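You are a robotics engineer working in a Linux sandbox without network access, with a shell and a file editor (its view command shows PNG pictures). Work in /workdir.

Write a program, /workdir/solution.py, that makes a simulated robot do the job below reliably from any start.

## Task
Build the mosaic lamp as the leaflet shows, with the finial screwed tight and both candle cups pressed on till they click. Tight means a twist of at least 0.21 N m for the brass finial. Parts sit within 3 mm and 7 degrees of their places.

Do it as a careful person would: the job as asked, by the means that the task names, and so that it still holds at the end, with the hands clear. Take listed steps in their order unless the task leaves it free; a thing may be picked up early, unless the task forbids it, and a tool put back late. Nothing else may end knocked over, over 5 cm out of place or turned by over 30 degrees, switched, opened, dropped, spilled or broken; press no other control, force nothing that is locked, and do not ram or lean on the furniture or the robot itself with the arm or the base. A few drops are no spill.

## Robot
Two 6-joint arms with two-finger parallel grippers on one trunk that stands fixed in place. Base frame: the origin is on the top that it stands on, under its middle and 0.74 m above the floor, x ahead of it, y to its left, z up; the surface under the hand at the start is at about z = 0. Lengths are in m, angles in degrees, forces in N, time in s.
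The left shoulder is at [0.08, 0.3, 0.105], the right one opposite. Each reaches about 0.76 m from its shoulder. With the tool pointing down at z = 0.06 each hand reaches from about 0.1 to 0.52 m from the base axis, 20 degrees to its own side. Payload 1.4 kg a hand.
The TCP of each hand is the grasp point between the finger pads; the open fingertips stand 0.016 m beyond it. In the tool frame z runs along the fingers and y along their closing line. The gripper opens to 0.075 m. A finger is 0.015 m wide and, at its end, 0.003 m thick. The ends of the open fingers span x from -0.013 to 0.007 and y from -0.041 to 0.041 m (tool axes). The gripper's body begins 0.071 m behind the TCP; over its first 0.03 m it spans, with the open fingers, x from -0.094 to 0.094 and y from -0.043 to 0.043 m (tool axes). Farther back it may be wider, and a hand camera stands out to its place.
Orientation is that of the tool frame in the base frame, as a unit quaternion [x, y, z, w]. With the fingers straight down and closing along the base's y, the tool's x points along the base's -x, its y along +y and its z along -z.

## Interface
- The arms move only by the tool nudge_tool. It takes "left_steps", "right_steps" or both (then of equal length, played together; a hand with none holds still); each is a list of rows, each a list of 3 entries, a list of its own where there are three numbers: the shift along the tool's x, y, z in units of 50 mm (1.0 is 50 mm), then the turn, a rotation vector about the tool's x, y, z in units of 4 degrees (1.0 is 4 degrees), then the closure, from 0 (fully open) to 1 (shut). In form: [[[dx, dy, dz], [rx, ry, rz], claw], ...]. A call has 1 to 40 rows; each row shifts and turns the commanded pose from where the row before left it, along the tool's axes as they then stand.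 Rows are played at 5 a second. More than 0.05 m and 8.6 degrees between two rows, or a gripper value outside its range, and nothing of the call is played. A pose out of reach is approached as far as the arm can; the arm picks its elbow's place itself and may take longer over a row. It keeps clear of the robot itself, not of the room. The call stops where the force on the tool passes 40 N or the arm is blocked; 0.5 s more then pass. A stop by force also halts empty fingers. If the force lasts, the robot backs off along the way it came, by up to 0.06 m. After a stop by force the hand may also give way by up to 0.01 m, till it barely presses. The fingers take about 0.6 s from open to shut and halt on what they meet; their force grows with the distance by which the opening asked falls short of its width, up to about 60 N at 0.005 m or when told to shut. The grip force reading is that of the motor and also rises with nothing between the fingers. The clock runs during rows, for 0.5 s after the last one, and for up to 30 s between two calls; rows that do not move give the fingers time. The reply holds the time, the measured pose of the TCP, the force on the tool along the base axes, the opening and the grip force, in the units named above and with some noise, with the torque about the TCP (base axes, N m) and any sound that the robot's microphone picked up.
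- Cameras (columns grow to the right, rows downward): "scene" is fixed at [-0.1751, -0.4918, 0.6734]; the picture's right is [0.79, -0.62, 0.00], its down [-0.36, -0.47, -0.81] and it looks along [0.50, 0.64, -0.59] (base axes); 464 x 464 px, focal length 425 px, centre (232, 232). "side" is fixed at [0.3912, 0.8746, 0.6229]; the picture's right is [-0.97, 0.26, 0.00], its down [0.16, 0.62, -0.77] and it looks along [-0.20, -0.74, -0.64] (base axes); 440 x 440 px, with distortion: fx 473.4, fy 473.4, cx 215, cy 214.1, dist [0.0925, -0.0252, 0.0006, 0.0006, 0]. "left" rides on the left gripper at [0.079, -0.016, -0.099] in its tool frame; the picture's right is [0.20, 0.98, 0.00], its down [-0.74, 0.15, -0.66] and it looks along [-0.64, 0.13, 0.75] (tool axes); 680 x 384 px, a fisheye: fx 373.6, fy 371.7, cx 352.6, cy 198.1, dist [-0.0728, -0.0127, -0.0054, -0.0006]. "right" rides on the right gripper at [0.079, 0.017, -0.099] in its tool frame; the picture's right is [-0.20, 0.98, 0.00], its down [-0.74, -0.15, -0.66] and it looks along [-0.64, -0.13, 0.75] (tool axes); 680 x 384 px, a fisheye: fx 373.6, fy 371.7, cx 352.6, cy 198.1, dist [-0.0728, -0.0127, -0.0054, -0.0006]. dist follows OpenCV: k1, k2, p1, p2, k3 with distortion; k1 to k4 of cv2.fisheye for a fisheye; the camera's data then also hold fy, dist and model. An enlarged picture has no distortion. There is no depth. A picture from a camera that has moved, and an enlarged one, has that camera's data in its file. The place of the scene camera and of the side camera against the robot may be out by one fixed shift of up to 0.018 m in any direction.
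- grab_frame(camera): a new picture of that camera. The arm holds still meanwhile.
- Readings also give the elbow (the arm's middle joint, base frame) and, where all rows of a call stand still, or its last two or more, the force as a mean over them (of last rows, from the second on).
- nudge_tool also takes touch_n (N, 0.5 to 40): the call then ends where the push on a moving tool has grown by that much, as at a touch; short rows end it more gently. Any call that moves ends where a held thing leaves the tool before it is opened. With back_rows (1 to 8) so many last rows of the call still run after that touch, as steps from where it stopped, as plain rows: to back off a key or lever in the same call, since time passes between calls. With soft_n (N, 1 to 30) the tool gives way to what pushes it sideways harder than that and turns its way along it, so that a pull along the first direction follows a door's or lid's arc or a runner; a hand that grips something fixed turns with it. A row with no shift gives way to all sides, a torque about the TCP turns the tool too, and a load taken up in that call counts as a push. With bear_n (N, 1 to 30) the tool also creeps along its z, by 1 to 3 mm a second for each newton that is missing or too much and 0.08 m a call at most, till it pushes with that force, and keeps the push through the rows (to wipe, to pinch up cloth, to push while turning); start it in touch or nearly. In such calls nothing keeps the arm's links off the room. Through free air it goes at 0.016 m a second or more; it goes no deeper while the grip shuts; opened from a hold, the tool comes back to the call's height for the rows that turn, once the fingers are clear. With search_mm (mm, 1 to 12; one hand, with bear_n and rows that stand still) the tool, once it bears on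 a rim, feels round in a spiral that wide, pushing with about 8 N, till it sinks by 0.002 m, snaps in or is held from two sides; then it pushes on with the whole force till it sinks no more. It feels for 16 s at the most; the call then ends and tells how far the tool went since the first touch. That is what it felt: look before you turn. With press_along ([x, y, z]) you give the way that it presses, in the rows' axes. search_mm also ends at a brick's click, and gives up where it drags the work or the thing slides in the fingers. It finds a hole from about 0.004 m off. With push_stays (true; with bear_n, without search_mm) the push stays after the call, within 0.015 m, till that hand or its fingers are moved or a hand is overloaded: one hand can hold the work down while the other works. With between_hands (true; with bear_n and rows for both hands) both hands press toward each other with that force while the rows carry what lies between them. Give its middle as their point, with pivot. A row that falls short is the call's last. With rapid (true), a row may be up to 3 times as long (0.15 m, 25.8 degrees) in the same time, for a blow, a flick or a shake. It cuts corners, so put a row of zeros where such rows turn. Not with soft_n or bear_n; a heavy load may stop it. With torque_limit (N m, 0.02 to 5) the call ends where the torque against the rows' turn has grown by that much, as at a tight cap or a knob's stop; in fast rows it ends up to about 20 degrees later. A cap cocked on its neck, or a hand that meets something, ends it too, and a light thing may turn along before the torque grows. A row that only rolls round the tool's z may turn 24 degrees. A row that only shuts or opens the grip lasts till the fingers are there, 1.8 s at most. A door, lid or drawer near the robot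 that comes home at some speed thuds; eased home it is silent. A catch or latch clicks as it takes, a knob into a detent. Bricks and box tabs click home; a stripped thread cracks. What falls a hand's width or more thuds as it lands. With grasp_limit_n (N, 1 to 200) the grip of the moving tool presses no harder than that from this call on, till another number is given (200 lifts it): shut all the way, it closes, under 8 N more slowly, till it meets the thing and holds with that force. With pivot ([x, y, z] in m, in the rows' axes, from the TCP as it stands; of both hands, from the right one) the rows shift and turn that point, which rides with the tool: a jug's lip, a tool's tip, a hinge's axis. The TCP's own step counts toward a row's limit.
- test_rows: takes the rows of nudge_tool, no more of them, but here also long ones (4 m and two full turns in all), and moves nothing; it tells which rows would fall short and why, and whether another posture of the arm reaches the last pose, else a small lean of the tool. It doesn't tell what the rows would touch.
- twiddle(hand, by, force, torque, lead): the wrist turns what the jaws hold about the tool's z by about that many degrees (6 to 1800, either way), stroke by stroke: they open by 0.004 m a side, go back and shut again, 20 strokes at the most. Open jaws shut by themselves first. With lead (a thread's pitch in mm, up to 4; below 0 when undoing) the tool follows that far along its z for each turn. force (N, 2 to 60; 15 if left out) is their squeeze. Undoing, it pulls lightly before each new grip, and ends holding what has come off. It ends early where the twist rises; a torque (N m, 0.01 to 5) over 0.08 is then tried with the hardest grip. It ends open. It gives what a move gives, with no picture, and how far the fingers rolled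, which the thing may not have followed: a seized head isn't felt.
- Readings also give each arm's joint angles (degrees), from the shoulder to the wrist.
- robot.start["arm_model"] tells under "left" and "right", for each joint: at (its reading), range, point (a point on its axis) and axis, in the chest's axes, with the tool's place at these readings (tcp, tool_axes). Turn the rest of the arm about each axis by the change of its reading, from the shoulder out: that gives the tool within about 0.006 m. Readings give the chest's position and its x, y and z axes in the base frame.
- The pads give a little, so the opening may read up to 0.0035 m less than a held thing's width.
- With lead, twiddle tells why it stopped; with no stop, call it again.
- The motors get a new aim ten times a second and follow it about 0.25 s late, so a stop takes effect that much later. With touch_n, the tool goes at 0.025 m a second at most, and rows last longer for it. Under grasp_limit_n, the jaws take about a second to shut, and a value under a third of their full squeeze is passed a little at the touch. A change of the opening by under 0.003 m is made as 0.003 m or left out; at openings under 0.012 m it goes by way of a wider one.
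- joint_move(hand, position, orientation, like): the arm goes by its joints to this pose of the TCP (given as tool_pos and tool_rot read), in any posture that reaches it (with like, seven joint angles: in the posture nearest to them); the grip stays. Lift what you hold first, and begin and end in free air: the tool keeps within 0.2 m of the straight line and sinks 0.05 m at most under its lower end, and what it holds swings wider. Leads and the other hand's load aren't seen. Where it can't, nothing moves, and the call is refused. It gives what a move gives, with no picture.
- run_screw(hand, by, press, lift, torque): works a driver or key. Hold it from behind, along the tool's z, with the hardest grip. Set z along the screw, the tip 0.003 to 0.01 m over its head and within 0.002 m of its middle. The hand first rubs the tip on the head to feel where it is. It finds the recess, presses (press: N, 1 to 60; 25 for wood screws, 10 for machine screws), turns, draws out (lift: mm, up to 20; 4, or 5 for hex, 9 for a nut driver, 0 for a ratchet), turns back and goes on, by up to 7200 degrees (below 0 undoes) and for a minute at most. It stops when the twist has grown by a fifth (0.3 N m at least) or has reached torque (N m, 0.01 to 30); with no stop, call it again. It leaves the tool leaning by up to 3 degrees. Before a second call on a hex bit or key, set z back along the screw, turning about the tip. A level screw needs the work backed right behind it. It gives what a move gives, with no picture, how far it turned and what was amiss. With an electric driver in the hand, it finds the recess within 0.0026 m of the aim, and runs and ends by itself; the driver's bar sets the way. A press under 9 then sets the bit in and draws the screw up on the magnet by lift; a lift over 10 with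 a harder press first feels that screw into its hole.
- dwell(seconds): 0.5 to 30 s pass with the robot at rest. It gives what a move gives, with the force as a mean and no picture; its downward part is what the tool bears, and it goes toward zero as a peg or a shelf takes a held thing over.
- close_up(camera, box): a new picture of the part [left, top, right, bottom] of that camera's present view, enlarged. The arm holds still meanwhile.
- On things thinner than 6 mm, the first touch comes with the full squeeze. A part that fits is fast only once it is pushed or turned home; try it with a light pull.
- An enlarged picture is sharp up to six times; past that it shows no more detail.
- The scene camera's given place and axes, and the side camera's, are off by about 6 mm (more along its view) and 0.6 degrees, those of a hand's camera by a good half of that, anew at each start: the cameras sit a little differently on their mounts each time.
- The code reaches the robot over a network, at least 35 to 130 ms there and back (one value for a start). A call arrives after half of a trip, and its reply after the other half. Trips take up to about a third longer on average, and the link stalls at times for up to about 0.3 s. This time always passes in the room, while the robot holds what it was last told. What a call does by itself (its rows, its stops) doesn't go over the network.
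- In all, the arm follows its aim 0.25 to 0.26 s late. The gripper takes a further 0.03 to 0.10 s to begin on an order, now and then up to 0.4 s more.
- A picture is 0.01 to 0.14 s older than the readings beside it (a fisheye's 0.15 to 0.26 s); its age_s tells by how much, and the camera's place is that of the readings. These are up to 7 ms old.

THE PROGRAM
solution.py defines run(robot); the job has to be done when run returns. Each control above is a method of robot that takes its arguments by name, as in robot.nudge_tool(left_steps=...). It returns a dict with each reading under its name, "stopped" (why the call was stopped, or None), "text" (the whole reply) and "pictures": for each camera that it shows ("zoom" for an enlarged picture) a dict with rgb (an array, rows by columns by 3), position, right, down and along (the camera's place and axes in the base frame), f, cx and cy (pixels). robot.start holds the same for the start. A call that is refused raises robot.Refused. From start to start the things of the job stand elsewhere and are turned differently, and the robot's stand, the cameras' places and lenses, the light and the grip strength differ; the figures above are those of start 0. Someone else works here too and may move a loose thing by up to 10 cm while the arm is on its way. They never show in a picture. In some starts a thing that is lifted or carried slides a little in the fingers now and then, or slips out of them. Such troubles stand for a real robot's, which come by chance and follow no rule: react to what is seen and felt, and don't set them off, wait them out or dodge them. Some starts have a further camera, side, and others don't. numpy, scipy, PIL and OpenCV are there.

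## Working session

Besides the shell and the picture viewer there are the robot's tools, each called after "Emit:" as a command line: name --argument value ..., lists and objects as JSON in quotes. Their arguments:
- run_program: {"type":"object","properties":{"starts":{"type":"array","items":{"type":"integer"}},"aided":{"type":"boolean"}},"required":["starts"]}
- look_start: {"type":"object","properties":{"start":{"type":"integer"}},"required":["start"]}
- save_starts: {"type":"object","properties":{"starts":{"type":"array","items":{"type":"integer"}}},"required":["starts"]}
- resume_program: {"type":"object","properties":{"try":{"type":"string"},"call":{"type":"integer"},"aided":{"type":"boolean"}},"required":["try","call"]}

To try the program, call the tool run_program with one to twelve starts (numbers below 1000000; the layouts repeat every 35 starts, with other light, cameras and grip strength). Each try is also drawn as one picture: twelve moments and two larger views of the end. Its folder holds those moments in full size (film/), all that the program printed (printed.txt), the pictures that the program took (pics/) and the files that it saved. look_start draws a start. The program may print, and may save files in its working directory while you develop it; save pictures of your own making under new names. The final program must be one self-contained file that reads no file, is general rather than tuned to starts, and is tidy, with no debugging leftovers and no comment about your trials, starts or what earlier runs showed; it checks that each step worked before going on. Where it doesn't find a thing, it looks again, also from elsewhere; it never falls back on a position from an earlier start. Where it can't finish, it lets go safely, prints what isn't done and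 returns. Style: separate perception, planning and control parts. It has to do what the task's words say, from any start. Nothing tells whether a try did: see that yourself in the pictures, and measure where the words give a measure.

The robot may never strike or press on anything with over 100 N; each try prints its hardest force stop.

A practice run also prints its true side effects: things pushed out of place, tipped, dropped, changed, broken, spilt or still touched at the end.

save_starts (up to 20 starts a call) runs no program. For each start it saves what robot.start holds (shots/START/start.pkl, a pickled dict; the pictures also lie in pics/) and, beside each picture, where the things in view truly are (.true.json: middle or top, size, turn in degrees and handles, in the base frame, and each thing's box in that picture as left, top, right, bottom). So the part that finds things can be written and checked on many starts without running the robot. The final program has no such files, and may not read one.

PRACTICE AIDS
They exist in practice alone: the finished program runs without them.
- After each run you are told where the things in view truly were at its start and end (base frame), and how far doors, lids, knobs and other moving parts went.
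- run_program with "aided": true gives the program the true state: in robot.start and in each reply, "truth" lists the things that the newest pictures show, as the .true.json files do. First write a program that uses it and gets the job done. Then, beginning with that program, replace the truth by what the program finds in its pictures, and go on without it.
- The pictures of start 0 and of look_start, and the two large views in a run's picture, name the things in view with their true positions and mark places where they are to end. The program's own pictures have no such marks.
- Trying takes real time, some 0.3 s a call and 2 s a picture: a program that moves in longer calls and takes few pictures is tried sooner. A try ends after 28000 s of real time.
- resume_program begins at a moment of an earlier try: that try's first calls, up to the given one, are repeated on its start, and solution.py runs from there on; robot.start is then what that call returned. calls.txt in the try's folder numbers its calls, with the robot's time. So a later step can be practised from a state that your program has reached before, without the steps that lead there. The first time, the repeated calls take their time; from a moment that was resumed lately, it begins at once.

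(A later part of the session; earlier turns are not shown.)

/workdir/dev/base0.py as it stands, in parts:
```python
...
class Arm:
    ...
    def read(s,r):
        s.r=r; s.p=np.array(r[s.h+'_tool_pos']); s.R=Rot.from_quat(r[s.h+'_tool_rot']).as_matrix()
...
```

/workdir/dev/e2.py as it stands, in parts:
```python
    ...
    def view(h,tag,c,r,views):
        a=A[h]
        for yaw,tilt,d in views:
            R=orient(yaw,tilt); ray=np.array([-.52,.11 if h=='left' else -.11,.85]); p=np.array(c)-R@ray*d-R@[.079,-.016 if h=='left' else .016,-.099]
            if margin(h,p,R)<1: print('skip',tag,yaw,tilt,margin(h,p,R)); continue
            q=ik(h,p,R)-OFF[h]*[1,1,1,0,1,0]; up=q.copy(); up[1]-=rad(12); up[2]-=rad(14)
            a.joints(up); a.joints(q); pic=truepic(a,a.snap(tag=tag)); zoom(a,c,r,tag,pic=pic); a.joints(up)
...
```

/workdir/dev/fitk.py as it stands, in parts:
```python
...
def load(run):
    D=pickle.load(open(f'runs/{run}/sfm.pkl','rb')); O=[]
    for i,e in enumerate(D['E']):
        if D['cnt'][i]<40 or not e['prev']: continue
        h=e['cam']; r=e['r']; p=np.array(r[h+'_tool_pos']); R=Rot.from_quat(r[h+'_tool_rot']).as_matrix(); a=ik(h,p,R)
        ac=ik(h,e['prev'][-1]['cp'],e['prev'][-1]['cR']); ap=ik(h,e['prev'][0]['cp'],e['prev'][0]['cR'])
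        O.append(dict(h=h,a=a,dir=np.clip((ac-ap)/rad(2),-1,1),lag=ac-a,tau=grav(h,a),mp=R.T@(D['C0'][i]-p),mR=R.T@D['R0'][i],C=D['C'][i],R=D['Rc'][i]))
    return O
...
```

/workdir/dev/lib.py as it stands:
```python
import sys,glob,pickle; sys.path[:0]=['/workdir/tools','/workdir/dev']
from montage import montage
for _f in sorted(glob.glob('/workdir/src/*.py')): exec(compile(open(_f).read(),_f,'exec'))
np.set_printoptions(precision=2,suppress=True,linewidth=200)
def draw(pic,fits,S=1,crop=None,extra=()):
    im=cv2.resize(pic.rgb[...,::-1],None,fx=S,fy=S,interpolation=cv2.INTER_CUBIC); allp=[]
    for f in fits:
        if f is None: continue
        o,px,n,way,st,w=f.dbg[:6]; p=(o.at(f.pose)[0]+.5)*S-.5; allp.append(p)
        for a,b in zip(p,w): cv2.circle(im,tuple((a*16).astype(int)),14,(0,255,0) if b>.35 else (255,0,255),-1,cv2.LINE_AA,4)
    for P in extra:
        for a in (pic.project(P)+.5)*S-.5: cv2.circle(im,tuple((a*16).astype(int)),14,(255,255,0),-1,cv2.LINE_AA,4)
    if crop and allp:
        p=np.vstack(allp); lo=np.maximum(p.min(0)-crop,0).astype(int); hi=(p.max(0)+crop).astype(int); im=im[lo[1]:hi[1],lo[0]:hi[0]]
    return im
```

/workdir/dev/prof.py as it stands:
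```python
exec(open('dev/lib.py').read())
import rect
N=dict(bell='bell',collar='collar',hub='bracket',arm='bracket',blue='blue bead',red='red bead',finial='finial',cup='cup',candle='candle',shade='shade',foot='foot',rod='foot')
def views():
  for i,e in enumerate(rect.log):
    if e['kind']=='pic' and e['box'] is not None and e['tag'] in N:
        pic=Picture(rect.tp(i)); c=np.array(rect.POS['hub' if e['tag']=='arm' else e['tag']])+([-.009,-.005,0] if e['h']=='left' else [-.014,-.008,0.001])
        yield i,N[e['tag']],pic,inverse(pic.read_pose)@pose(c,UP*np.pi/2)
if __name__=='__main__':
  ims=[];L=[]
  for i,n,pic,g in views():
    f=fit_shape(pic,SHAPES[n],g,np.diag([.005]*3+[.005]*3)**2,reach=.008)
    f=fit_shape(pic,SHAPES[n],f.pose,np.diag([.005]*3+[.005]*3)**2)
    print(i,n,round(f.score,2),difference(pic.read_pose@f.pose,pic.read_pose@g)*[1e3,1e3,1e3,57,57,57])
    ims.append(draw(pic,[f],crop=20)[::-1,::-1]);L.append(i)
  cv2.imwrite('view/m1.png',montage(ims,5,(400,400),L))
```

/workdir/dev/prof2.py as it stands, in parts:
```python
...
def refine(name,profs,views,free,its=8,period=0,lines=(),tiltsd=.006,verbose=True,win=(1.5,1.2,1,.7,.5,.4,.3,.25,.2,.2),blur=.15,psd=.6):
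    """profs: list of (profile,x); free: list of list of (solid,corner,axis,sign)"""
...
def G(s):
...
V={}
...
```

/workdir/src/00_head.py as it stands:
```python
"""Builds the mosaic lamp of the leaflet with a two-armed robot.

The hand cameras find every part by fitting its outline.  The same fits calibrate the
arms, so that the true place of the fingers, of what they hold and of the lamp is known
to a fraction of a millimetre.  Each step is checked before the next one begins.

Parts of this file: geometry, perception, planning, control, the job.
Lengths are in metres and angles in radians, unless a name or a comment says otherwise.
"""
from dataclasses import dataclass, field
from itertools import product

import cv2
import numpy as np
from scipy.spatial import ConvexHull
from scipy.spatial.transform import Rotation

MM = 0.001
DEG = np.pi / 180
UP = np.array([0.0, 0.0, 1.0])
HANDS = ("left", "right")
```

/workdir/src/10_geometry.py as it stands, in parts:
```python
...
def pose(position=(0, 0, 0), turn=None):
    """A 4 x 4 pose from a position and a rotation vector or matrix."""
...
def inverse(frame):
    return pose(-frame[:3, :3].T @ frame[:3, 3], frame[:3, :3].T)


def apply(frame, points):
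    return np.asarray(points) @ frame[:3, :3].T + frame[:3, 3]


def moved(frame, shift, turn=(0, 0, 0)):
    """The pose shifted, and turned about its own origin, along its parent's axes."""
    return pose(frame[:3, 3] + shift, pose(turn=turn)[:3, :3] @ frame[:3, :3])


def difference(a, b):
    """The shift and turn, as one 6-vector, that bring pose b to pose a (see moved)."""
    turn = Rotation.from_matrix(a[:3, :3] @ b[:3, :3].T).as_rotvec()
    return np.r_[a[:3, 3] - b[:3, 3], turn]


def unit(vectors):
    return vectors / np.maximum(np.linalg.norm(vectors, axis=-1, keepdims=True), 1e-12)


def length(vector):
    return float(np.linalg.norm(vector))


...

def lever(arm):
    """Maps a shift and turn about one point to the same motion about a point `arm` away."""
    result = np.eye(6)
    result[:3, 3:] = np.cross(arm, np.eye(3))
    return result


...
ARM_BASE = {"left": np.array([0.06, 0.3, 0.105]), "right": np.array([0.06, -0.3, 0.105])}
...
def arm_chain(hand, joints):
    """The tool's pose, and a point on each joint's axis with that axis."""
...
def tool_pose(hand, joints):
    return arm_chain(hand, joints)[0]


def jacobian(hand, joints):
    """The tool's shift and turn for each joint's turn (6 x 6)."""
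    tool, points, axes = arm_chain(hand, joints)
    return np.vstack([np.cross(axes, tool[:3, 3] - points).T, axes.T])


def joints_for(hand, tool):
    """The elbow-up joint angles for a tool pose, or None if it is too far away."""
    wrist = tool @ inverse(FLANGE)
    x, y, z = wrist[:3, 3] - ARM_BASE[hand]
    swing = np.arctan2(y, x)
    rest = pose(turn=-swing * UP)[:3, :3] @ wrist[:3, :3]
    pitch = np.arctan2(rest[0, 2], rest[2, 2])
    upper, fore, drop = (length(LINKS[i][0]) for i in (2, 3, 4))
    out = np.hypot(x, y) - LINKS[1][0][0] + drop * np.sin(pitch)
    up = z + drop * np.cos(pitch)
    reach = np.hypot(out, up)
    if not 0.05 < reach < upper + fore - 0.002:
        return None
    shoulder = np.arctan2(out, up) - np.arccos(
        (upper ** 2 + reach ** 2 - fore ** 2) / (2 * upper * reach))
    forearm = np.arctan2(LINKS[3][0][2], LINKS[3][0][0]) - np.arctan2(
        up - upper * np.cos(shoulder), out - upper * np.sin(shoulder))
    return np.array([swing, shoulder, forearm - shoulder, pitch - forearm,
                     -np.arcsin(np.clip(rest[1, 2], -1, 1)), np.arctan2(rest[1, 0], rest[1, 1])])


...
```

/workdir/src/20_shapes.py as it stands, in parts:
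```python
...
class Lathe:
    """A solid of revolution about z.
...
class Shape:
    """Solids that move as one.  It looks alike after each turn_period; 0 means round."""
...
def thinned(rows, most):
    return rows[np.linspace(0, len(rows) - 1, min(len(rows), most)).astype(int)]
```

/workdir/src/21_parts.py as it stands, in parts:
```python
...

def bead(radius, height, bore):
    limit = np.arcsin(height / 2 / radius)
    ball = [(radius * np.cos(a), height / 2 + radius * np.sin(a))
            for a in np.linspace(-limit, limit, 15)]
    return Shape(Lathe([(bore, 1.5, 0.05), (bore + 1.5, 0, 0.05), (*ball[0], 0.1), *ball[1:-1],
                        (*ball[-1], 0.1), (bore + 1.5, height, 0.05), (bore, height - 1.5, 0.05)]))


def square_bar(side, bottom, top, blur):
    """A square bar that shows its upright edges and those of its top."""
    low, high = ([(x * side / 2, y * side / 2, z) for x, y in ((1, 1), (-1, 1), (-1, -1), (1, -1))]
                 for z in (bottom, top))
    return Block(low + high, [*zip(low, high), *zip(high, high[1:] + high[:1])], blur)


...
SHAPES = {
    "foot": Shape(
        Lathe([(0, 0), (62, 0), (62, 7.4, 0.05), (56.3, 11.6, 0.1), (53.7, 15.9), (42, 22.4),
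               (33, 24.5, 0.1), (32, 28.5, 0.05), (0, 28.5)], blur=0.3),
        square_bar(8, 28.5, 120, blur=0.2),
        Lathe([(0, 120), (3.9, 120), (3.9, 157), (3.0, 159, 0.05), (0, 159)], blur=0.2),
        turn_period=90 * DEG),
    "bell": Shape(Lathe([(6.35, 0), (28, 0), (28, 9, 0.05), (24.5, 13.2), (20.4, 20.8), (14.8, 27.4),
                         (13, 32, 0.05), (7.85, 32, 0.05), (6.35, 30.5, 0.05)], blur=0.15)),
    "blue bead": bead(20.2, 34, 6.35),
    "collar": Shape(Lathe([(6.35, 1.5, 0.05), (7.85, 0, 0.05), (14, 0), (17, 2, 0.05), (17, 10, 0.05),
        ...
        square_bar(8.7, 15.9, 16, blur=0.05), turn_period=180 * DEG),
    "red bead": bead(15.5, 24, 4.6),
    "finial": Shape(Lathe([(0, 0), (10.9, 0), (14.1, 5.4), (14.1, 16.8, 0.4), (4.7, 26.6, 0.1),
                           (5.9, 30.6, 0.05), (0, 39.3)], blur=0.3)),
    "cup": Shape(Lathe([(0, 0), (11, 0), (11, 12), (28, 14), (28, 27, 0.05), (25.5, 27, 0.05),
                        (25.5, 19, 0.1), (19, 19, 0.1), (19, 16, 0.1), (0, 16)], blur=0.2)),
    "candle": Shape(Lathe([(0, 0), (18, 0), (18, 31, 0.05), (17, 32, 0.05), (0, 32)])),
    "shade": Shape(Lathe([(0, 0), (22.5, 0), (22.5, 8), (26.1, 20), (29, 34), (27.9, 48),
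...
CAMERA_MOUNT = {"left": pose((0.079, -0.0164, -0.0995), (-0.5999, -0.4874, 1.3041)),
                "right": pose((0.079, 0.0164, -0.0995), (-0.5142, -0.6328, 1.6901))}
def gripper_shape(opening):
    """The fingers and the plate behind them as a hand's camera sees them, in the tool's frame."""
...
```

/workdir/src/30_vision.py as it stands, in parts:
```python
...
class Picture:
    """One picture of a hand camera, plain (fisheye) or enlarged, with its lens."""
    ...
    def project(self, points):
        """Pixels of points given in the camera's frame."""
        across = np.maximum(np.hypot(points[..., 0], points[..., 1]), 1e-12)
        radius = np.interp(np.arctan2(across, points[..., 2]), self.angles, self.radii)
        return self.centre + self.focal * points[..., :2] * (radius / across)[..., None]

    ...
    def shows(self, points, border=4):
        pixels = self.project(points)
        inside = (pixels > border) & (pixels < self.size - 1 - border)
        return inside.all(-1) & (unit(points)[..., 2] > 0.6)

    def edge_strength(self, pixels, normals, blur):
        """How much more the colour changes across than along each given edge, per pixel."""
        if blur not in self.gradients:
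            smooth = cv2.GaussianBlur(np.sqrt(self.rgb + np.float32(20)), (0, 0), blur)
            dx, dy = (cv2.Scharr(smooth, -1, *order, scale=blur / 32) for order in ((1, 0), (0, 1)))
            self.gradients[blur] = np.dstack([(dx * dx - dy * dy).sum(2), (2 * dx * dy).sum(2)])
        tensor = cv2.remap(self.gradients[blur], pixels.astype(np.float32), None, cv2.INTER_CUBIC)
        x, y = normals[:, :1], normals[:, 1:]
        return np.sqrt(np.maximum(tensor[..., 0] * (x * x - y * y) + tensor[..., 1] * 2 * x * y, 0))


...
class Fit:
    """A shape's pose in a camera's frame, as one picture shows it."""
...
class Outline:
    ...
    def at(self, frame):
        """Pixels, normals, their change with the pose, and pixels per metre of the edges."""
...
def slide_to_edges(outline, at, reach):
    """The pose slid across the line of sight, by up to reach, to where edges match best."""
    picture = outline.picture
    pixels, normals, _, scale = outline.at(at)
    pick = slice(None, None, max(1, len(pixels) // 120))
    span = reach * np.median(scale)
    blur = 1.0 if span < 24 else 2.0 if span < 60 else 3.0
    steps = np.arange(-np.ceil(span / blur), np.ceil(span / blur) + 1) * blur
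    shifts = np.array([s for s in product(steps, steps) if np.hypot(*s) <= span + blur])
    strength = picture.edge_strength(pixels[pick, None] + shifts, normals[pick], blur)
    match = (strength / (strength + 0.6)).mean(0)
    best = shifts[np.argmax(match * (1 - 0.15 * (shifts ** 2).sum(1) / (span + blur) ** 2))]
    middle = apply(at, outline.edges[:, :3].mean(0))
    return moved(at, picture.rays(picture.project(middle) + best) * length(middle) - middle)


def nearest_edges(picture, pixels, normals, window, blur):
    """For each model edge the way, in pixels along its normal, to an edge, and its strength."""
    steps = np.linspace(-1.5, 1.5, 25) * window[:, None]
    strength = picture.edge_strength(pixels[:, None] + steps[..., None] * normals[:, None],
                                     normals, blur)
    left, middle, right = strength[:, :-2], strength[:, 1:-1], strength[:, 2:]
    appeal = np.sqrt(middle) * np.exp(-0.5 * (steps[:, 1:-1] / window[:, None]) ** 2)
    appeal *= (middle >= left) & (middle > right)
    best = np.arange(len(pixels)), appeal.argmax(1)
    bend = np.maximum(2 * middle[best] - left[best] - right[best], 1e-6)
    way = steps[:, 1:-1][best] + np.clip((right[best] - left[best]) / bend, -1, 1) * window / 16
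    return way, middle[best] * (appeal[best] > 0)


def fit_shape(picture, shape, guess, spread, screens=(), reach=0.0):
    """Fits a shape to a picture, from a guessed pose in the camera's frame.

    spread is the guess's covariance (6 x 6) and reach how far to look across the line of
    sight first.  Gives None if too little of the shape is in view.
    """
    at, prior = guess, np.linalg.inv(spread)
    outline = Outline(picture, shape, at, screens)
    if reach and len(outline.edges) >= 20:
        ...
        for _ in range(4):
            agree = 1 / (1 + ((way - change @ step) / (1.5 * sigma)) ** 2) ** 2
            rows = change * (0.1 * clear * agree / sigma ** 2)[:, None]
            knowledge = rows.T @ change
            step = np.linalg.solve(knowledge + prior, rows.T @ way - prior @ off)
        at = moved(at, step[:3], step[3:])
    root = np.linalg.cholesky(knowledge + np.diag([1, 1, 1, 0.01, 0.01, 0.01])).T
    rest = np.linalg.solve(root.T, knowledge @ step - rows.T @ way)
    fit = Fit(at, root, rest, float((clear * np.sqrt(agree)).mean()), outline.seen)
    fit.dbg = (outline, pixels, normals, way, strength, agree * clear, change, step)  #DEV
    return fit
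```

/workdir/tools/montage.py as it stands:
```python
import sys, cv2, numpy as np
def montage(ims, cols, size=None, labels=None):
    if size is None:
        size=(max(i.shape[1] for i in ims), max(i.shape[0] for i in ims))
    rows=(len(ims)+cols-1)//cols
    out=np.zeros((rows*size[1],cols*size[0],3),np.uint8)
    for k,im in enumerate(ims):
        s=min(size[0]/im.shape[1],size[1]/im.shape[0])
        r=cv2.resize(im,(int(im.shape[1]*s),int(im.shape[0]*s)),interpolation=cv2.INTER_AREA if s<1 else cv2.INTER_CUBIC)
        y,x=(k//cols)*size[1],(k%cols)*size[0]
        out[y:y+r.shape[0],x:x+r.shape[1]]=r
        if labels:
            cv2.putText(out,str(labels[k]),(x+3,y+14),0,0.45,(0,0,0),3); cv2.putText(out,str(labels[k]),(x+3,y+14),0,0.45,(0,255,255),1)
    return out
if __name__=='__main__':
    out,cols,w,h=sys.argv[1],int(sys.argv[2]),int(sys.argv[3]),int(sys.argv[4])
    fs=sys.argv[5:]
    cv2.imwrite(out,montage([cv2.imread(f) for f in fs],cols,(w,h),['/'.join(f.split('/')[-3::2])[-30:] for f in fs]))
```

View /workdir/view/m1.png

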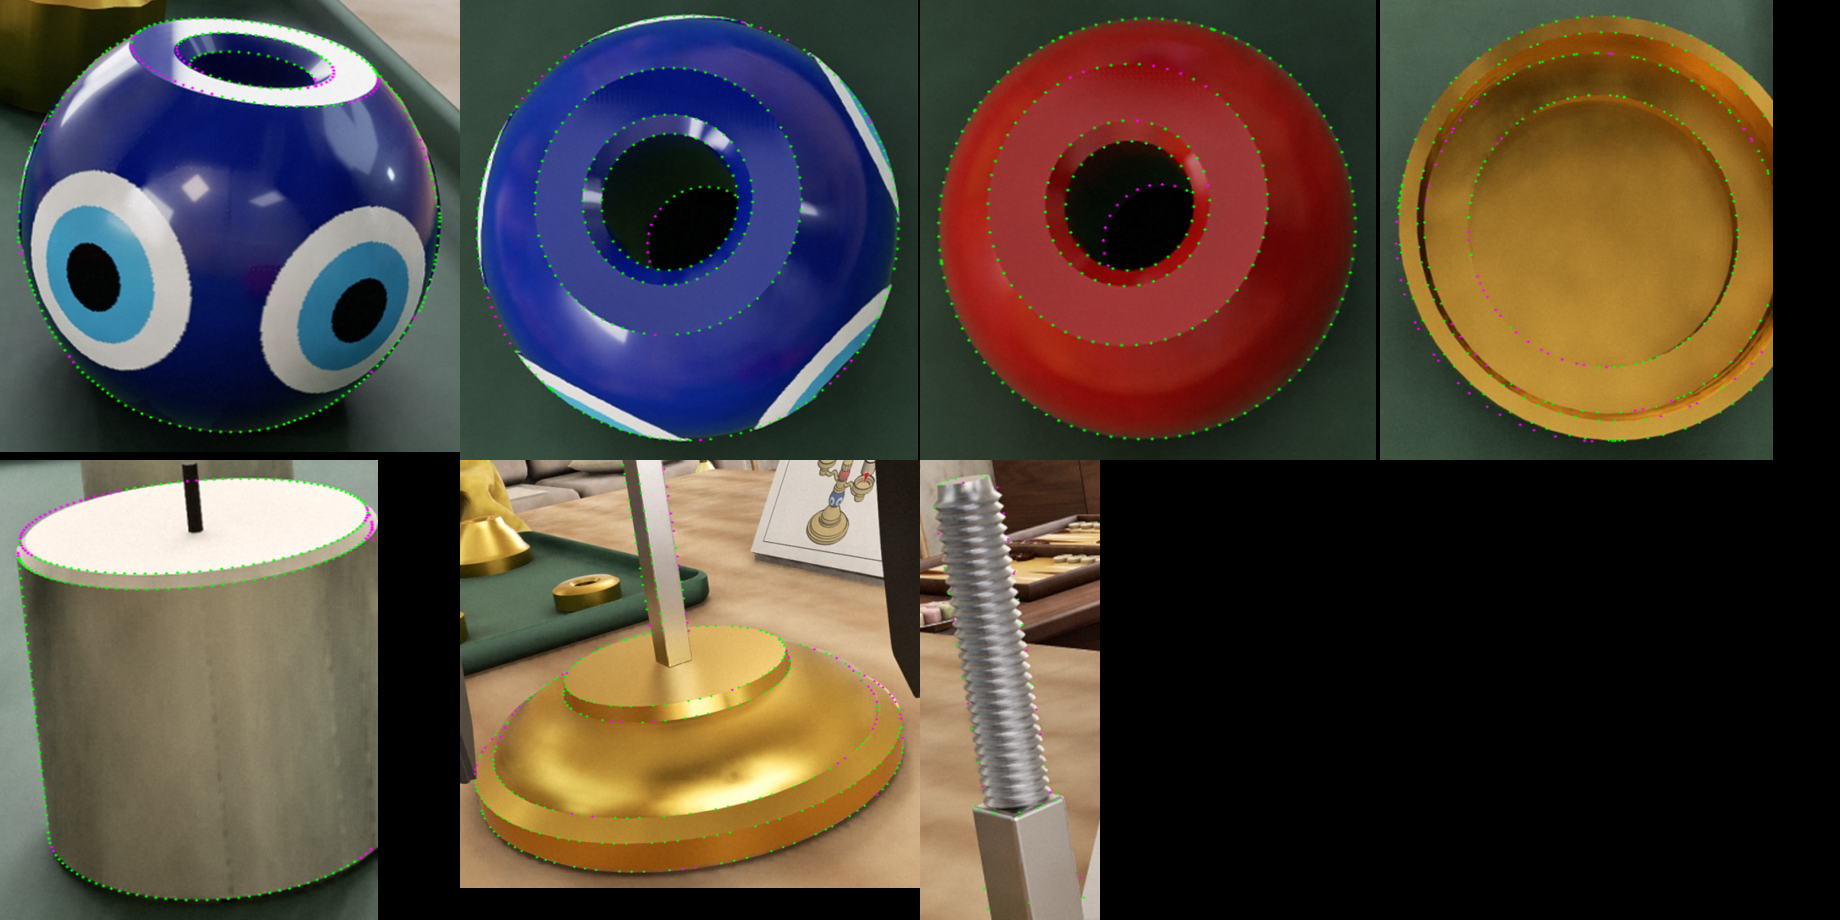

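```bash
cd /workdir && python3 - <<'EOF'
s=open('src/21_parts.py').read()
a=s.index('def bead'); b=s.index('def square_bar')
s=s[:a]+'''def bead(radius, height, bore, chamfer):
    limit = np.arcsin(height / 2 / radius)
    ball = [(radius * np.cos(a), height / 2 + radius * np.sin(a))
            for a in np.linspace(-limit, limit, 15)]
    return Shape(Lathe([(bore, chamfer, 0.05), (bore + chamfer, 0, 0.05), (*ball[0], 0.05),
                        *ball[1:-1], (*ball[-1], 0.05), (bore + chamfer, height, 0.05),
                        (bore, height - chamfer, 0.05)]))


'''+s[b:]
s=s.replace('bead(20.2, 34, 6.35)','bead(21, 34, 6.35, 1.5)').replace('bead(15.5, 24, 4.6)','bead(15.5, 24, 4.5, 1.2)')
a=s.index('        Lathe([(0, 0), (62'); b=s.index('        turn_period=90')
s=s[:a]+'''        Lathe([(0, 0.4), (62, 0.4), (62, 7.8, 0.05), (56, 11, 0.1), (51.8, 17), (42, 22.8),
               (33, 25, 0.1), (32, 29, 0.05), (0, 29)], blur=0.3),
        square_bar(8, 29, 121, blur=0.2),
        Lathe([(0, 121), (3.8, 121), (3.8, 157), (3.0, 159, 0.05), (0, 159)], blur=0.2),
'''+s[b:]
s=s.replace('(18, 31, 0.05), (17, 32, 0.05)','(18, 31, 0.05), (17.3, 32, 0.05)')
s=s.replace('''(28, 14), (28, 27, 0.05), (25.5, 27, 0.05),
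                        (25.5, 19, 0.1), (19, 19, 0.1), (19, 16, 0.1), (0, 16)]''','''(27, 15), (28, 27, 0.05), (25.7, 27, 0.05),
                        (24.5, 20.5, 0.1), (18.7, 20.5, 0.1), (18.7, 19), (0, 19)]''')
open('src/21_parts.py','w').write(s)
EOF
cat > src/31_search.py <<'EOF'
# ======================================================================================
# Perception: searching a picture for parts
# ======================================================================================

COLOUR_OF = {"blue bead": "blue", "red bead": "red", "candle": "white", "shade": "blue"}


def colour_mask(picture, colour):
    red, green, blue = np.moveaxis(cv2.blur(picture.rgb, (3, 3)) + np.float32(6), 2, 0)
    return {"brass": (blue < 0.62 * green) & (red > 0.85 * green) & (red < 2.2 * green),
            "blue": (blue > 1.3 * red) & (blue > 1.05 * green),
            "red": (red > 1.8 * green) & (red > 1.8 * blue),
            "white": (green > 70) & (blue > 0.66 * red) & (red > 0.8 * green)}[colour]


def outline_match(picture, camera, shape, at, placings):
    """How well edges back the outline that a shape has at a pose, for placings near that."""
    edges = shape.edges(apply(inverse(at), camera[:3, 3]), 90)
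    seen = inverse(camera) @ placings
    points, along = (np.einsum("kij,nj->nki", seen[:, :3, :3], edges[:, i:i + 3]) for i in (0, 3))
    pixels = picture.project(points + seen[:, :3, 3])
    ahead = picture.project(points + seen[:, :3, 3] + MM * along) - pixels
    strength = picture.edge_strength(pixels, unit(ahead[..., ::-1] * [1, -1]), 1.5)
    return (strength / (strength + 0.6)).mean(0)


def likely_places(picture, camera, kind, spots, most):
    """The likeliest upright poses of a part near the given spots, by colour and outline."""
    shape = SHAPES[kind]
    core = Shape(shape.solids[0])
    mask = colour_mask(picture, COLOUR_OF.get(kind, "brass")).astype(np.float32)
    probes = core.middle + 0.75 * (thinned(core.hull, 23) - core.middle)
    steps = np.arange(-SEARCH_CELL / 2, SEARCH_CELL / 2, 2 * MM)
    cell = np.array(list(product(steps, steps, [0])))
    back, found = inverse(camera), []
    for spot in spots[picture.shows(apply(back, spots + core.middle), -20)]:
        pixels = picture.project(apply(back, (spot + cell)[:, None] + probes)).astype(np.float32)
        places = spot + cell[cv2.remap(mask, pixels, None, cv2.INTER_NEAREST).mean(1) > 0.35]
        if len(places):
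            placings = np.tile(np.eye(4), (len(places), 1, 1))
            placings[:, :3, 3] = places
            match = outline_match(picture, camera, core, pose(spot), placings)
            found.append((match.max(), places[match.argmax()]))
    peaks = []
    for match, place in sorted(found, key=lambda entry: -entry[0]):
        if match > 0.2 and all(length(place - peak) > core.radius for peak in peaks):
            peaks.append(place)
    for place in peaks[:most]:
        turned = [pose(place, yaw * UP) for yaw in np.arange(0, shape.turn_period or DEG, 4 * DEG)]
        yield max(turned, key=lambda at: outline_match(picture, camera, shape, at, at[None])[0])


SEARCH_CELL = 0.03


EOF
cat > src/35_map.py <<'EOF'
# ======================================================================================
# Perception: one estimate of the arms' errors and the parts' places, from all pictures
# ======================================================================================

@dataclass(eq=False)
class View:
    """Where a picture was taken: the joints as read, and the unknowns for their play."""
    hand: str
    joints: np.ndarray
    play: np.ndarray


@dataclass(eq=False)
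class Mark:
    """A pose at which something stands still: a first guess, and the unknowns that mend it."""
    guess: np.ndarray
    unknowns: np.ndarray


@dataclass(eq=False)
class Sighting:
    """A mark (or with none, the hand's own fingers) as fitted in a view."""
    view: View
    mark: Mark
    fit: Fit
    linear: tuple = None


class Estimate:
    """Least squares over all sightings.

    For each arm it holds the offsets of its joints, their sag, and the errors in the pose
    of its base and of its camera.  Poses in the room that come from here are true ones.
    """
    ARM_SIGMAS = np.r_[np.array([1.5, 0.7, 0.7, 2.5, 1.5, 2.5]) * DEG,
                       1e-6, 0.01, 0.01, 0.04, 0.04, 0.04,
                       np.array([8, 8, 4]) * MM, np.array([0.1, 0.1, 0.1]) * DEG,
                       np.array([2.2, 2.2, 4.5]) * MM, np.array([0.2, 0.2, 0.2]) * DEG]
    PLAY_SIGMAS = np.array([0.13, 0.06, 0.06, 0.12, 0.12, 0.15]) * DEG
    USUAL_SAG = np.array([0, 0.005, 0.005, 0.06, 0.06, 0.03])

    def __init__(self):
        self.values, self.sigmas, self.spread = np.zeros(0), np.zeros(0), np.zeros((0, 0))
        self.arms = {hand: self.new_unknowns(self.ARM_SIGMAS) for hand in HANDS}
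        self.sightings = []

    def new_unknowns(self, sigmas):
        self.values = np.r_[self.values, np.zeros(len(sigmas))]
        self.sigmas = np.r_[self.sigmas, sigmas]
        self.spread = block_diag(self.spread, np.diag(sigmas) ** 2)
        return np.arange(len(self.values) - len(sigmas), len(self.values))

    def new_view(self, hand, joints):
        return View(hand, joints, self.new_unknowns(self.PLAY_SIGMAS))

    def new_mark(self, guess, sigmas):
        return Mark(guess, self.new_unknowns(sigmas))

    def place(self, mark):
        return moved(mark.guess, *self.values[mark.unknowns].reshape(2, 3))

    def base(self, hand):
        shift, turn = self.values[self.arms[hand][12:18]].reshape(2, 3)
        return pose(ARM_BASE[hand] + shift, turn) @ pose(-ARM_BASE[hand])

    def mount(self, hand):
        return CAMERA_MOUNT[hand] @ pose(*self.values[self.arms[hand][18:]].reshape(2, 3))

    def joint_errors(self, hand, joints, view=None):
        offsets, sag = self.values[self.arms[hand][:12]].reshape(2, 6)
        play = self.values[view.play] if view else 0
        return offsets + (self.USUAL_SAG + sag) * weight_levers(hand, joints) + play

    def tool(self, hand, joints, view=None):
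        """The tool's true pose at these readings, with the joints' play as in the view."""
        return self.base(hand) @ tool_pose(hand, joints + self.joint_errors(hand, joints, view))

    def joints(self, hand, tool, view=None):
        """The readings at which the tool truly has this pose, or None."""
        joints = joints_for(hand, inverse(self.base(hand)) @ tool)
        if joints is None:
            return None
        return joints - self.joint_errors(hand, joints - self.values[self.arms[hand][:6]], view)

    def camera(self, view):
        return self.tool(view.hand, view.joints, view) @ self.mount(view.hand)

    def predict(self, view, mark):
        """A mark's pose in the camera's frame, the unknowns behind it and its slopes by them."""
        hand, arm = view.hand, self.arms[view.hand]
        if mark is None:
            seen = inverse(self.mount(hand))
            return seen, arm[18:], -lever(seen[:3, 3])
        back, place = inverse(self.camera(view)), self.place(mark)
        seen, into_camera = back @ place, block_diag(back[:3, :3], back[:3, :3])
        joints = view.joints + self.joint_errors(hand, view.joints, view)
        by_joints = (lever(place[:3, 3] - self.tool(hand, view.joints, view)[:3, 3])
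                     @ jacobian(hand, joints))
        by_arm = np.c_[by_joints, by_joints, by_joints * weight_levers(hand, view.joints),
                       lever(place[:3, 3] - ARM_BASE[hand])]
        return (seen, np.r_[view.play, arm, mark.unknowns],
                np.c_[-into_camera @ by_arm, -lever(seen[:3, 3]), into_camera])

    def expect(self, view, mark):
        """A mark's pose in the camera's frame, and its covariance."""
        seen, unknowns, slopes = self.predict(view, mark)
        return seen, slopes @ self.spread[np.ix_(unknowns, unknowns)] @ slopes.T

    def surprise(self, view, mark, fit):
        """By how many sigmas a fit differs from what was expected of the mark."""
        seen, spread = self.expect(view, mark)
        misfit = fit.root @ difference(seen, fit.pose) + fit.rest
        return np.sqrt(misfit @ np.linalg.solve(np.eye(6) + fit.root @ spread @ fit.root.T, misfit))

    def add(self, view, mark, fit):
        self.sightings.append(Sighting(view, mark, fit))
        for _ in range(6):
            if self.improve() < 0.001:
                break

    def improve(self):
        """One robust Gauss-Newton step; gives its size."""
        knowledge, pull = np.diag(self.sigmas ** -2), -self.values / self.sigmas ** 2
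        for sighting in self.sightings:
            is_new = sighting.linear is None
            unknowns, misfit, slopes = self.misfit(sighting)
            weight = 1 if is_new else 1 / (1 + misfit @ misfit / 25)
            knowledge[np.ix_(unknowns, unknowns)] += weight * slopes.T @ slopes
            pull[unknowns] -= weight * slopes.T @ misfit
        scale = np.outer(self.sigmas, self.sigmas)
        self.spread = np.linalg.inv(knowledge * scale) * scale
        step = self.spread @ pull
        self.values = self.values + step
        return abs(step).max()

    def misfit(self, sighting):
        """A sighting's unknowns, misfit and slopes; worked out anew when the unknowns change."""
        if sighting.linear:
            unknowns, values, misfit, slopes = sighting.linear
            if abs(self.values[unknowns] - values).max() < 0.003:
                return unknowns, misfit + slopes @ (self.values[unknowns] - values), slopes
        fit = sighting.fit
        seen, unknowns, slopes = self.predict(sighting.view, sighting.mark)
        misfit, slopes = fit.root @ difference(seen, fit.pose) + fit.rest, fit.root @ slopes
        sighting.linear = unknowns, self.values[unknowns], misfit, slopes
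        return unknowns, misfit, slopes


EOF
python3 - <<'EOF'
import re
p='/workdir/src/'
s=open(p+'00_head.py').read(); s=s.replace('from scipy.spatial import','from scipy.linalg import block_diag\nfrom scipy.spatial import'); open(p+'00_head.py','w').write(s)
s=open(p+'10_geometry.py').read()
s=s.replace('def joints_for(','''def weight_levers(hand, joints):
    """The lever with which the hand's weight turns each joint."""
    tool, points, axes = arm_chain(hand, joints)
    return -np.cross(axes, apply(tool, (-0.04, 0, -0.085)) - points)[:, 2]


def joints_for(''');open(p+'10_geometry.py','w').write(s)
s=open(p+'30_vision.py').read()
s=s.replace('x, y = normals[:, :1], normals[:, 1:]','x, y = normals[..., 0], normals[..., 1]').replace('shifts, normals[pick], blur','shifts, normals[pick, None], blur').replace('''normals[:, None],
                                     normals, blur)''','''normals[:, None],
                                     normals[:, None], blur)''')
s=s.replace('''    fit = Fit(at, root, rest, float(''','''    doubt = np.linalg.inv(np.linalg.cholesky(
        np.eye(6) + root @ model_error(at, pixels, scale) @ root.T))
    fit = Fit(at, doubt @ root, doubt @ rest, float(''')
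s=s.replace('def fit_shape(','''def model_error(at, pixels, scale):
    """The covariance of a fit's errors that do not average out over its edges."""
    size = length(pixels.std(0))
    along = at[:3, 3] * (0.002 + 0.2 / size)
    across = 0.05 * MM + 0.15 / np.median(scale)
    return block_diag(np.outer(along, along) + across ** 2 * np.eye(3),
                      (0.2 * DEG + 0.4 / size) ** 2 * np.eye(3))


def fit_shape(''')
open(p+'30_vision.py','w').write(s)
EOF
cat > dev/t_map.py <<'EOF'
exec(open('dev/lib.py').read())
import time
KIND={'brass bell':'bell','blue eye bead':'blue bead','brass collar':'collar','two-armed bracket':'bracket','red bead':'red bead','votive candle':'candle','mosaic shade':'shade','brass finial':'finial','candle cup':'cup','lamp foot':'foot'}
def build(run):
    log=[e for e in pickle.load(open(f'runs/{run}/log.pkl','rb')) if e['kind']=='pic' and e['cam']==e['h']]
    T={}
    for e in log:
        for t in (e['truth']['things'] if isinstance(e['truth'],dict) else e['truth']):
            if t['name'] in KIND: T[KIND[t['name']],round(t['centre'][1],2)]=pose([*t['centre'][:2],t['foot_top_z'][0]],UP*t['yaw']*DEG)
    est=Estimate(); marks={k:est.new_mark(p,[.0005,.0005,.0003,.001,.001,.02]) for k,p in T.items()}; out=[]
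    for e in log:
        h=e['h']; r=e['r']; pic=Picture(e['pic']); q=joints_for(h,pose(r[h+'_tool_pos'],Rotation.from_quat(r[h+'_tool_rot']).as_matrix())); v=est.new_view(h,q); G=gripper_shape(r[h+'_opening'])
        if sum(s.mark is None and s.view.hand==h for s in est.sightings)<2:
            g,S=est.expect(v,None); f=fit_shape(pic,G,g,S,reach=.008); f=fit_shape(pic,G,f.pose,S*4); f=fit_shape(pic,G,f.pose,S*4); print('fingers',f.score,est.surprise(v,None,f)); est.add(v,None,f)
        fits={}
        for k,m in marks.items():
            g,S=est.expect(v,m)
            if not pic.shows(apply(g,SHAPES[k[0]].solids[0].hull)).mean()>.3: continue
            C=inverse(est.camera(v)); scr=[(G,inverse(est.mount(h)))]+[(SHAPES[j[0]],C@est.place(n)) for j,n in marks.items() if n is not m and length(n.guess[:3,3]-m.guess[:3,3])<.17]
            f=fit_shape(pic,SHAPES[k[0]],g,S*4+np.diag([.001]*3+[.005]*3)**2,scr,reach=3*np.sqrt(S[0,0]+S[1,1]))
            if f and f.seen>.4:
                f.sur=est.surprise(v,m,f); f.scr=scr; fits[k]=f
                if f.score>.5 and f.sur<6: est.add(v,m,f)
        out.append((pic,v,fits,G)); pic.gradients={}
    return est,marks,out
if __name__=='__main__':
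  for run in sys.argv[1:]:
    t=time.time(); est,marks,out=build(run); print('time',time.time()-t,len(est.sightings))
    for h in HANDS:
        x=est.values[est.arms[h]]; print(h,'off',x[:6]/DEG,'sag',(x[6:12]+est.USUAL_SAG)*100,'base',x[12:15]/MM,x[15:18]/DEG,'mount',x[18:21]/MM,x[21:]/DEG)
    print('play',np.std([est.values[v.play] for p,v,f,G in out if len(f)>2],0)/DEG)
    for k,m in marks.items():
        F=[(f[k],v) for p,v,f,G in out if k in f]; rng=[length(f.pose[:3,3])/length(est.predict(v,m)[0][:3,3])*100-100 for f,v in F]
        print(k,len(F),'score',np.percentile([f.score for f,v in F],[0,10,50]),'sur',np.percentile([f.sur for f,v in F],[50,90,100]),'off',est.values[m.unknowns][:3]/MM,'range%',np.percentile(rng,[10,50,90]))
EOF
python3 dev/t_map.py 004_start9 004_start1
```

```text
fingers 0.9118278951250773 2.4587740842436805
fingers 0.5095652325302928 1.7840837052996463
fingers 0.6969485766808768 0.6742894354948546
fingers 0.39624439257828564 0.8486673065874537
time 23.782277822494507 357
left off [-0.04 -0.03 -0.01  1.03  0.45  1.24] sag [ 0.    1.68  0.74 11.21 10.01  3.28] base [4.61 0.45 0.25] [ 0.12 -0.22 -0.  ] mount [-3.5   3.65  4.26] [-0.1   0.03 -0.01]
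right off [-0.06 -0.78 -0.05  3.83  0.7  -1.44] sag [ 0.    2.1   0.58 14.05 13.37  3.08] base [15.53 -2.06 -4.57] [-0.06 -0.26 -0.  ] mount [ 3.01 -0.99 -2.25] [ 0.32  0.21 -0.24]
play [0.09 0.02 0.02 0.06 0.08 0.07]
('bell', 0.27) 23 score [0.54 0.61 0.69] sur [1.38 2.32 2.52] off [ 0.11  0.26 -0.42] range% [-0.56 -0.18 -0.01]
('blue bead', 0.19) 28 score [0.44 0.49 0.58] sur [1.35 1.94 2.35] off [ 0.2  -0.21  0.08] range% [-0.44 -0.11  0.02]
('collar', 0.11) 45 score [0.45 0.57 0.65] sur [1.2  1.76 4.07] off [-0.05  0.01 -0.55] range% [-0.48 -0.11  0.01]
('bracket', 0.2) 35 score [0.36 0.51 0.61] sur [0.88 1.31 1.65] off [-0.06  0.02 -0.03] range% [-0.25 -0.14 -0.01]
('red bead', 0.28) 20 score [0.37 0.47 0.69] sur [0.74 1.22 1.46] off [-0.03  0.01  0.32] range% [-0.07  0.05  0.17]
('candle', -0.28) 36 score [0.6  0.65 0.69] sur [1.63 2.79 4.39] off [-0.03 -0.26  0.65] range% [-0.23 -0.04  0.19]
('shade', -0.28) 35 score [0.42 0.57 0.64] sur [1.26 1.71 2.34] off [-0.55 -0.18 -0.58] range% [-0.34  0.01  0.17]
('candle', -0.39) 22 score [0.54 0.57 0.7 ] sur [0.86 1.36 1.7 ] off [0.04 0.34 0.5 ] range% [-0.23  0.04  0.21]
('shade', -0.39) 17 score [0.53 0.56 0.65] sur [1.28 2.09 5.45] off [-0.59  0.45 -0.67] range% [-0.32 -0.02  0.17]
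('finial', 0.11) 29 score [0.6  0.63 0.71] sur [0.68 1.08 1.81] off [-0.05 -0.18  0.1 ] range% [-0.19 -0.08  0.03]
('cup', -0.28) 27 score [0.44 0.51 0.57] sur [1.27 1.92 2.  ] off [ 0.45 -0.32  0.04] range% [-0.71 -0.35 -0.  ]
('cup', -0.39) 13 score [0.44 0.51 0.54] sur [1.18 2.17 2.36] off [ 0.59  0.48 -0.18] range% [-0.91 -0.26  0.02]
('foot', -0.07) 42 score [0.53 0.58 0.64] sur [1.14 1.62 2.6 ] off [-0.1  -0.41  0.77] range% [0.   0.11 0.24]
fingers 0.5260304400939841 1.8417958090480426
fingers 0.8881083574897893 1.172420838316163
fingers 0.3818977433774276 1.7526735489775112
fingers 0.8420414020627919 0.7104275234015398
time 24.156421184539795 361
left off [-0.27 -0.27 -0.   -1.13  0.72  0.83] sag [ 0.    1.2  -0.04  7.76  7.04  3.1 ] base [-4.67  0.84 -0.97] [-0.18 -0.2  -0.  ] mount [0.01 3.56 8.07] [ 0.01  0.01 -0.26]
right off [ 0.33 -0.48 -0.3   3.22 -1.05  1.51] sag [ 0.    1.73  0.22 10.52 13.04  3.15] base [11.52  3.09 -5.12] [-0.22 -0.22  0.  ] mount [ 2.04  1.47 -0.13] [-0.09 -0.24 -0.32]
play [0.09 0.02 0.02 0.07 0.06 0.06]
('bell', 0.52) 27 score [0.59 0.61 0.66] sur [1.39 2.46 3.62] off [ 0.02  0.05 -0.26] range% [-0.41 -0.15 -0.01]
('blue bead', 0.44) 23 score [0.36 0.45 0.54] sur [1.46 2.11 2.87] off [ 0.15 -0.2   0.23] range% [-0.48 -0.19  0.15]
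('collar', 0.36) 43 score [0.39 0.54 0.6 ] sur [1.18 2.37 4.92] off [ 0.    0.05 -0.57] range% [-0.48 -0.12  0.09]
('bracket', 0.45) 31 score [0.51 0.54 0.59] sur [1.19 1.87 2.04] off [-0.    0.04 -0.07] range% [-0.18 -0.05  0.07]
('red bead', 0.53) 12 score [0.45 0.47 0.65] sur [0.84 1.29 2.88] off [0.   0.09 0.54] range% [-0.23 -0.03  0.13]
('candle', -0.03) 34 score [0.49 0.6  0.66] sur [1.3  2.22 3.07] off [-0.2  -0.54  0.49] range% [-0.25 -0.01  0.22]
('shade', -0.04) 36 score [0.47 0.5  0.58] sur [1.12 1.98 2.84] off [-0.55  0.17 -0.83] range% [-0.44 -0.1   0.14]
('candle', -0.14) 26 score [0.55 0.6  0.67] sur [0.99 1.43 2.53] off [ 0.42 -0.03  0.61] range% [-0.2   0.1   0.28]
('shade', -0.15) 30 score [0.48 0.52 0.64] sur [1.13 2.02 3.05] off [-0.17  0.68 -0.7 ] range% [-0.19 -0.01  0.3 ]
('finial', 0.36) 32 score [0.55 0.6  0.65] sur [0.72 1.26 1.83] off [0.13 0.02 0.27] range% [-0.08  0.03  0.19]
('cup', -0.03) 30 score [0.5  0.53 0.58] sur [1.29 1.94 2.39] off [ 0.28 -0.42 -0.16] range% [-0.79 -0.38 -0.13]
('cup', -0.14) 24 score [0.42 0.5  0.58] sur [1.38 1.83 1.95] off [-0.06  0.23 -0.04] range% [-0.74 -0.38  0.06]
('foot', 0.18) 32 score [0.53 0.57 0.61] sur [0.98 1.59 2.21] off [-0.07 -0.14  0.52] range% [0.03 0.09 0.19]
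```

```bash
cd /workdir && python3 - <<'EOF'
s=open('src/35_map.py').read()
s=s.replace('np.array([8, 8, 4]) * MM, np.array([0.1, 0.1, 0.1]) * DEG','np.array([10, 8, 5]) * MM, np.array([0.3, 0.3, 0.3]) * DEG').replace('[0, 0.005, 0.005, 0.06, 0.06, 0.03]','[0, 0.016, 0.005, 0.11, 0.11, 0.05]').replace('[0.13, 0.06, 0.06, 0.12, 0.12, 0.15]','[0.13, 0.05, 0.05, 0.1, 0.1, 0.12]')
open('src/35_map.py','w').write(s)
s=open('src/31_search.py').read()
s=s.replace('''SEARCH_CELL = 0.03


''','''def fit_fingers(picture, hand, opening):
    """Fits the tool's pose in its own camera's frame, by the fingers' outline."""
    shape, mount = gripper_shape(opening), CAMERA_MOUNT[hand]
    across, along = np.arange(-7, 7.1, 0.7) * MM, np.arange(-14, 14.1, 1.4) * MM
    placings = np.array([pose(mount[:3, :3] @ shift) for shift in product(across, across, along)])
    match = outline_match(picture, mount, shape, np.eye(4), placings)
    return fit_shape(picture, shape, inverse(mount) @ placings[match.argmax()],
                     covariance(5 * MM, 0.3 * DEG))


''').replace('COLOUR_OF = {','SEARCH_CELL = 0.03\nCOLOUR_OF = {')
open('src/31_search.py','w').write(s)
s=open('src/10_geometry.py').read()
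s=s.replace('def lever(','''def covariance(shift, turn):
    return np.diag([shift] * 3 + [turn] * 3) ** 2


def lever(''')
open('src/10_geometry.py','w').write(s)
s=open('dev/t_map.py').read()
s=s.replace("g,S=est.expect(v,None); f=fit_shape(pic,G,g,S,reach=.008); f=fit_shape(pic,G,f.pose,S*4); f=fit_shape(pic,G,f.pose,S*4);","f=fit_fingers(pic,h,r[h+'_opening']);")
open('dev/t_map.py','w').write(s)
EOF
cat > /tmp/a.py <<'EOF'
exec(open('dev/prof2.py').read())
exec(open('dev/t_map.py').read().split("if __name")[0])
est,marks,out=build('004_start9')
def vs(kind,n):
    L=[(length(f.pose[:3,3]),p,est.predict(v,marks[k])[0],f.scr) for p,v,F,G in out for k,f in F.items() if k[0]==kind and f.seen>.8 and len(F)>3]
    return [l[1:] for l in sorted(L,key=lambda l:l[0])[:n]]
def big(ims): return ims
_d=draw
def draw(p,f,crop): return _d(p,f,S=1 if p.focal[0]>400 else 5,crop=crop)
ims=refine('cup',[([(0, 0), (11, 0), (11, 12), (26, 15), (28, 27, 0.05), (25.5, 27, 0.05),(24.5, 20.5, 0.1), (18.7, 20.5, 0.1), (18.7, 19), (0, 19)],0)],V['cup']+vs('cup',17),G('r1+r2 r3 z3 r5 r6 z6+z7 r7+r8'),psd=1.5,verbose=False)
refine('shade',[([(0, 0), (22.5, 0), (22.5, 8), (26.1, 20), (29, 34), (27.9, 48),(24.8, 61), (22.4, 62), (22.4, 70, 0.05), (19.8, 70, 0.05), (19.8, 1),(0, 1)],0)],V['shade']+vs('shade',20),G('r1 r2 r3 r5 r6 r7 r8 r9+r10'),verbose=False,win=(1,1,.7,.5,.4,.3))
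P=[(0, 0), (13, 0), (13, 12, 0.05), (3.7, 12, 0.2), (3.7, 19.5, 0.1), (2.7, 21, 0.05), (0, 21)]
both=lambda s:' '.join('+'.join(f'{k}:{t}' for k in(1,2) for t in g.split('+')) for g in s.split())
refine('bracket',[([(0, 0), (13, 0), (14.2, 3), (14.2, 13), (13, 16, 0.05), (0, 16)],0),(P,-80),(P,80)],V['bracket']+vs('bracket',20),G('r1 r2+r3 z3 r4 '+both('r1 r2 z2+z3 r3+r4 z4 r5 z5+z6')),verbose=False,period=1,lines=[square_bar(8.7, 15.9, 16, blur=0.05)],win=(1,1,.7,.5,.4,.3,.3))
cv2.imwrite('view/m1.png',montage(ims,6,(300,300)))
EOF
python3 /tmp/a.py
```

```text
fingers 0.9093843668305218 2.4546310710619617
fingers 0.8312326108740491 2.5485738292907447
fingers 0.6962908500638723 0.6127920924256245
fingers 0.7533667599306727 1.0248585115516171
cup [(0.0, 0.0), (10.23, 0.0), (10.23, 12.0), (23.57, 9.44), (28.0, 27.0, 0.05), (25.26, 27.0, 0.05), (24.63, 20.08, 0.1), (18.73, 20.08, 0.1), (18.73, 19.0), (0.0, 19.0)]
shade [(0.0, 0.0), (22.4, 0.0), (23.08, 8.0), (27.14, 20.0), (29.0, 34.0), (27.85, 48.0), (24.47, 61.0), (21.45, 62.0), (22.16, 70.0, 0.05), (19.29, 70.0, 0.05), (19.29, 1.0), (0.0, 1.0)]
bracket [(0.0, 0.0), (13.02, 0.0), (13.29, 3.0), (13.29, 13.05), (13.16, 16.0, 0.05), (0.0, 16.0)]
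bracket [(0.0, 0.0), (11.96, 0.0), (13.12, 12.11, 0.05), (4.18, 12.11, 0.2), (4.18, 20.16, 0.1), (2.26, 21.52, 0.05), (0.0, 21.52)]
bracket [(0.0, 0.0), (11.96, 0.0), (13.12, 12.11, 0.05), (4.18, 12.11, 0.2), (4.18, 20.16, 0.1), (2.26, 21.52, 0.05), (0.0, 21.52)]
```

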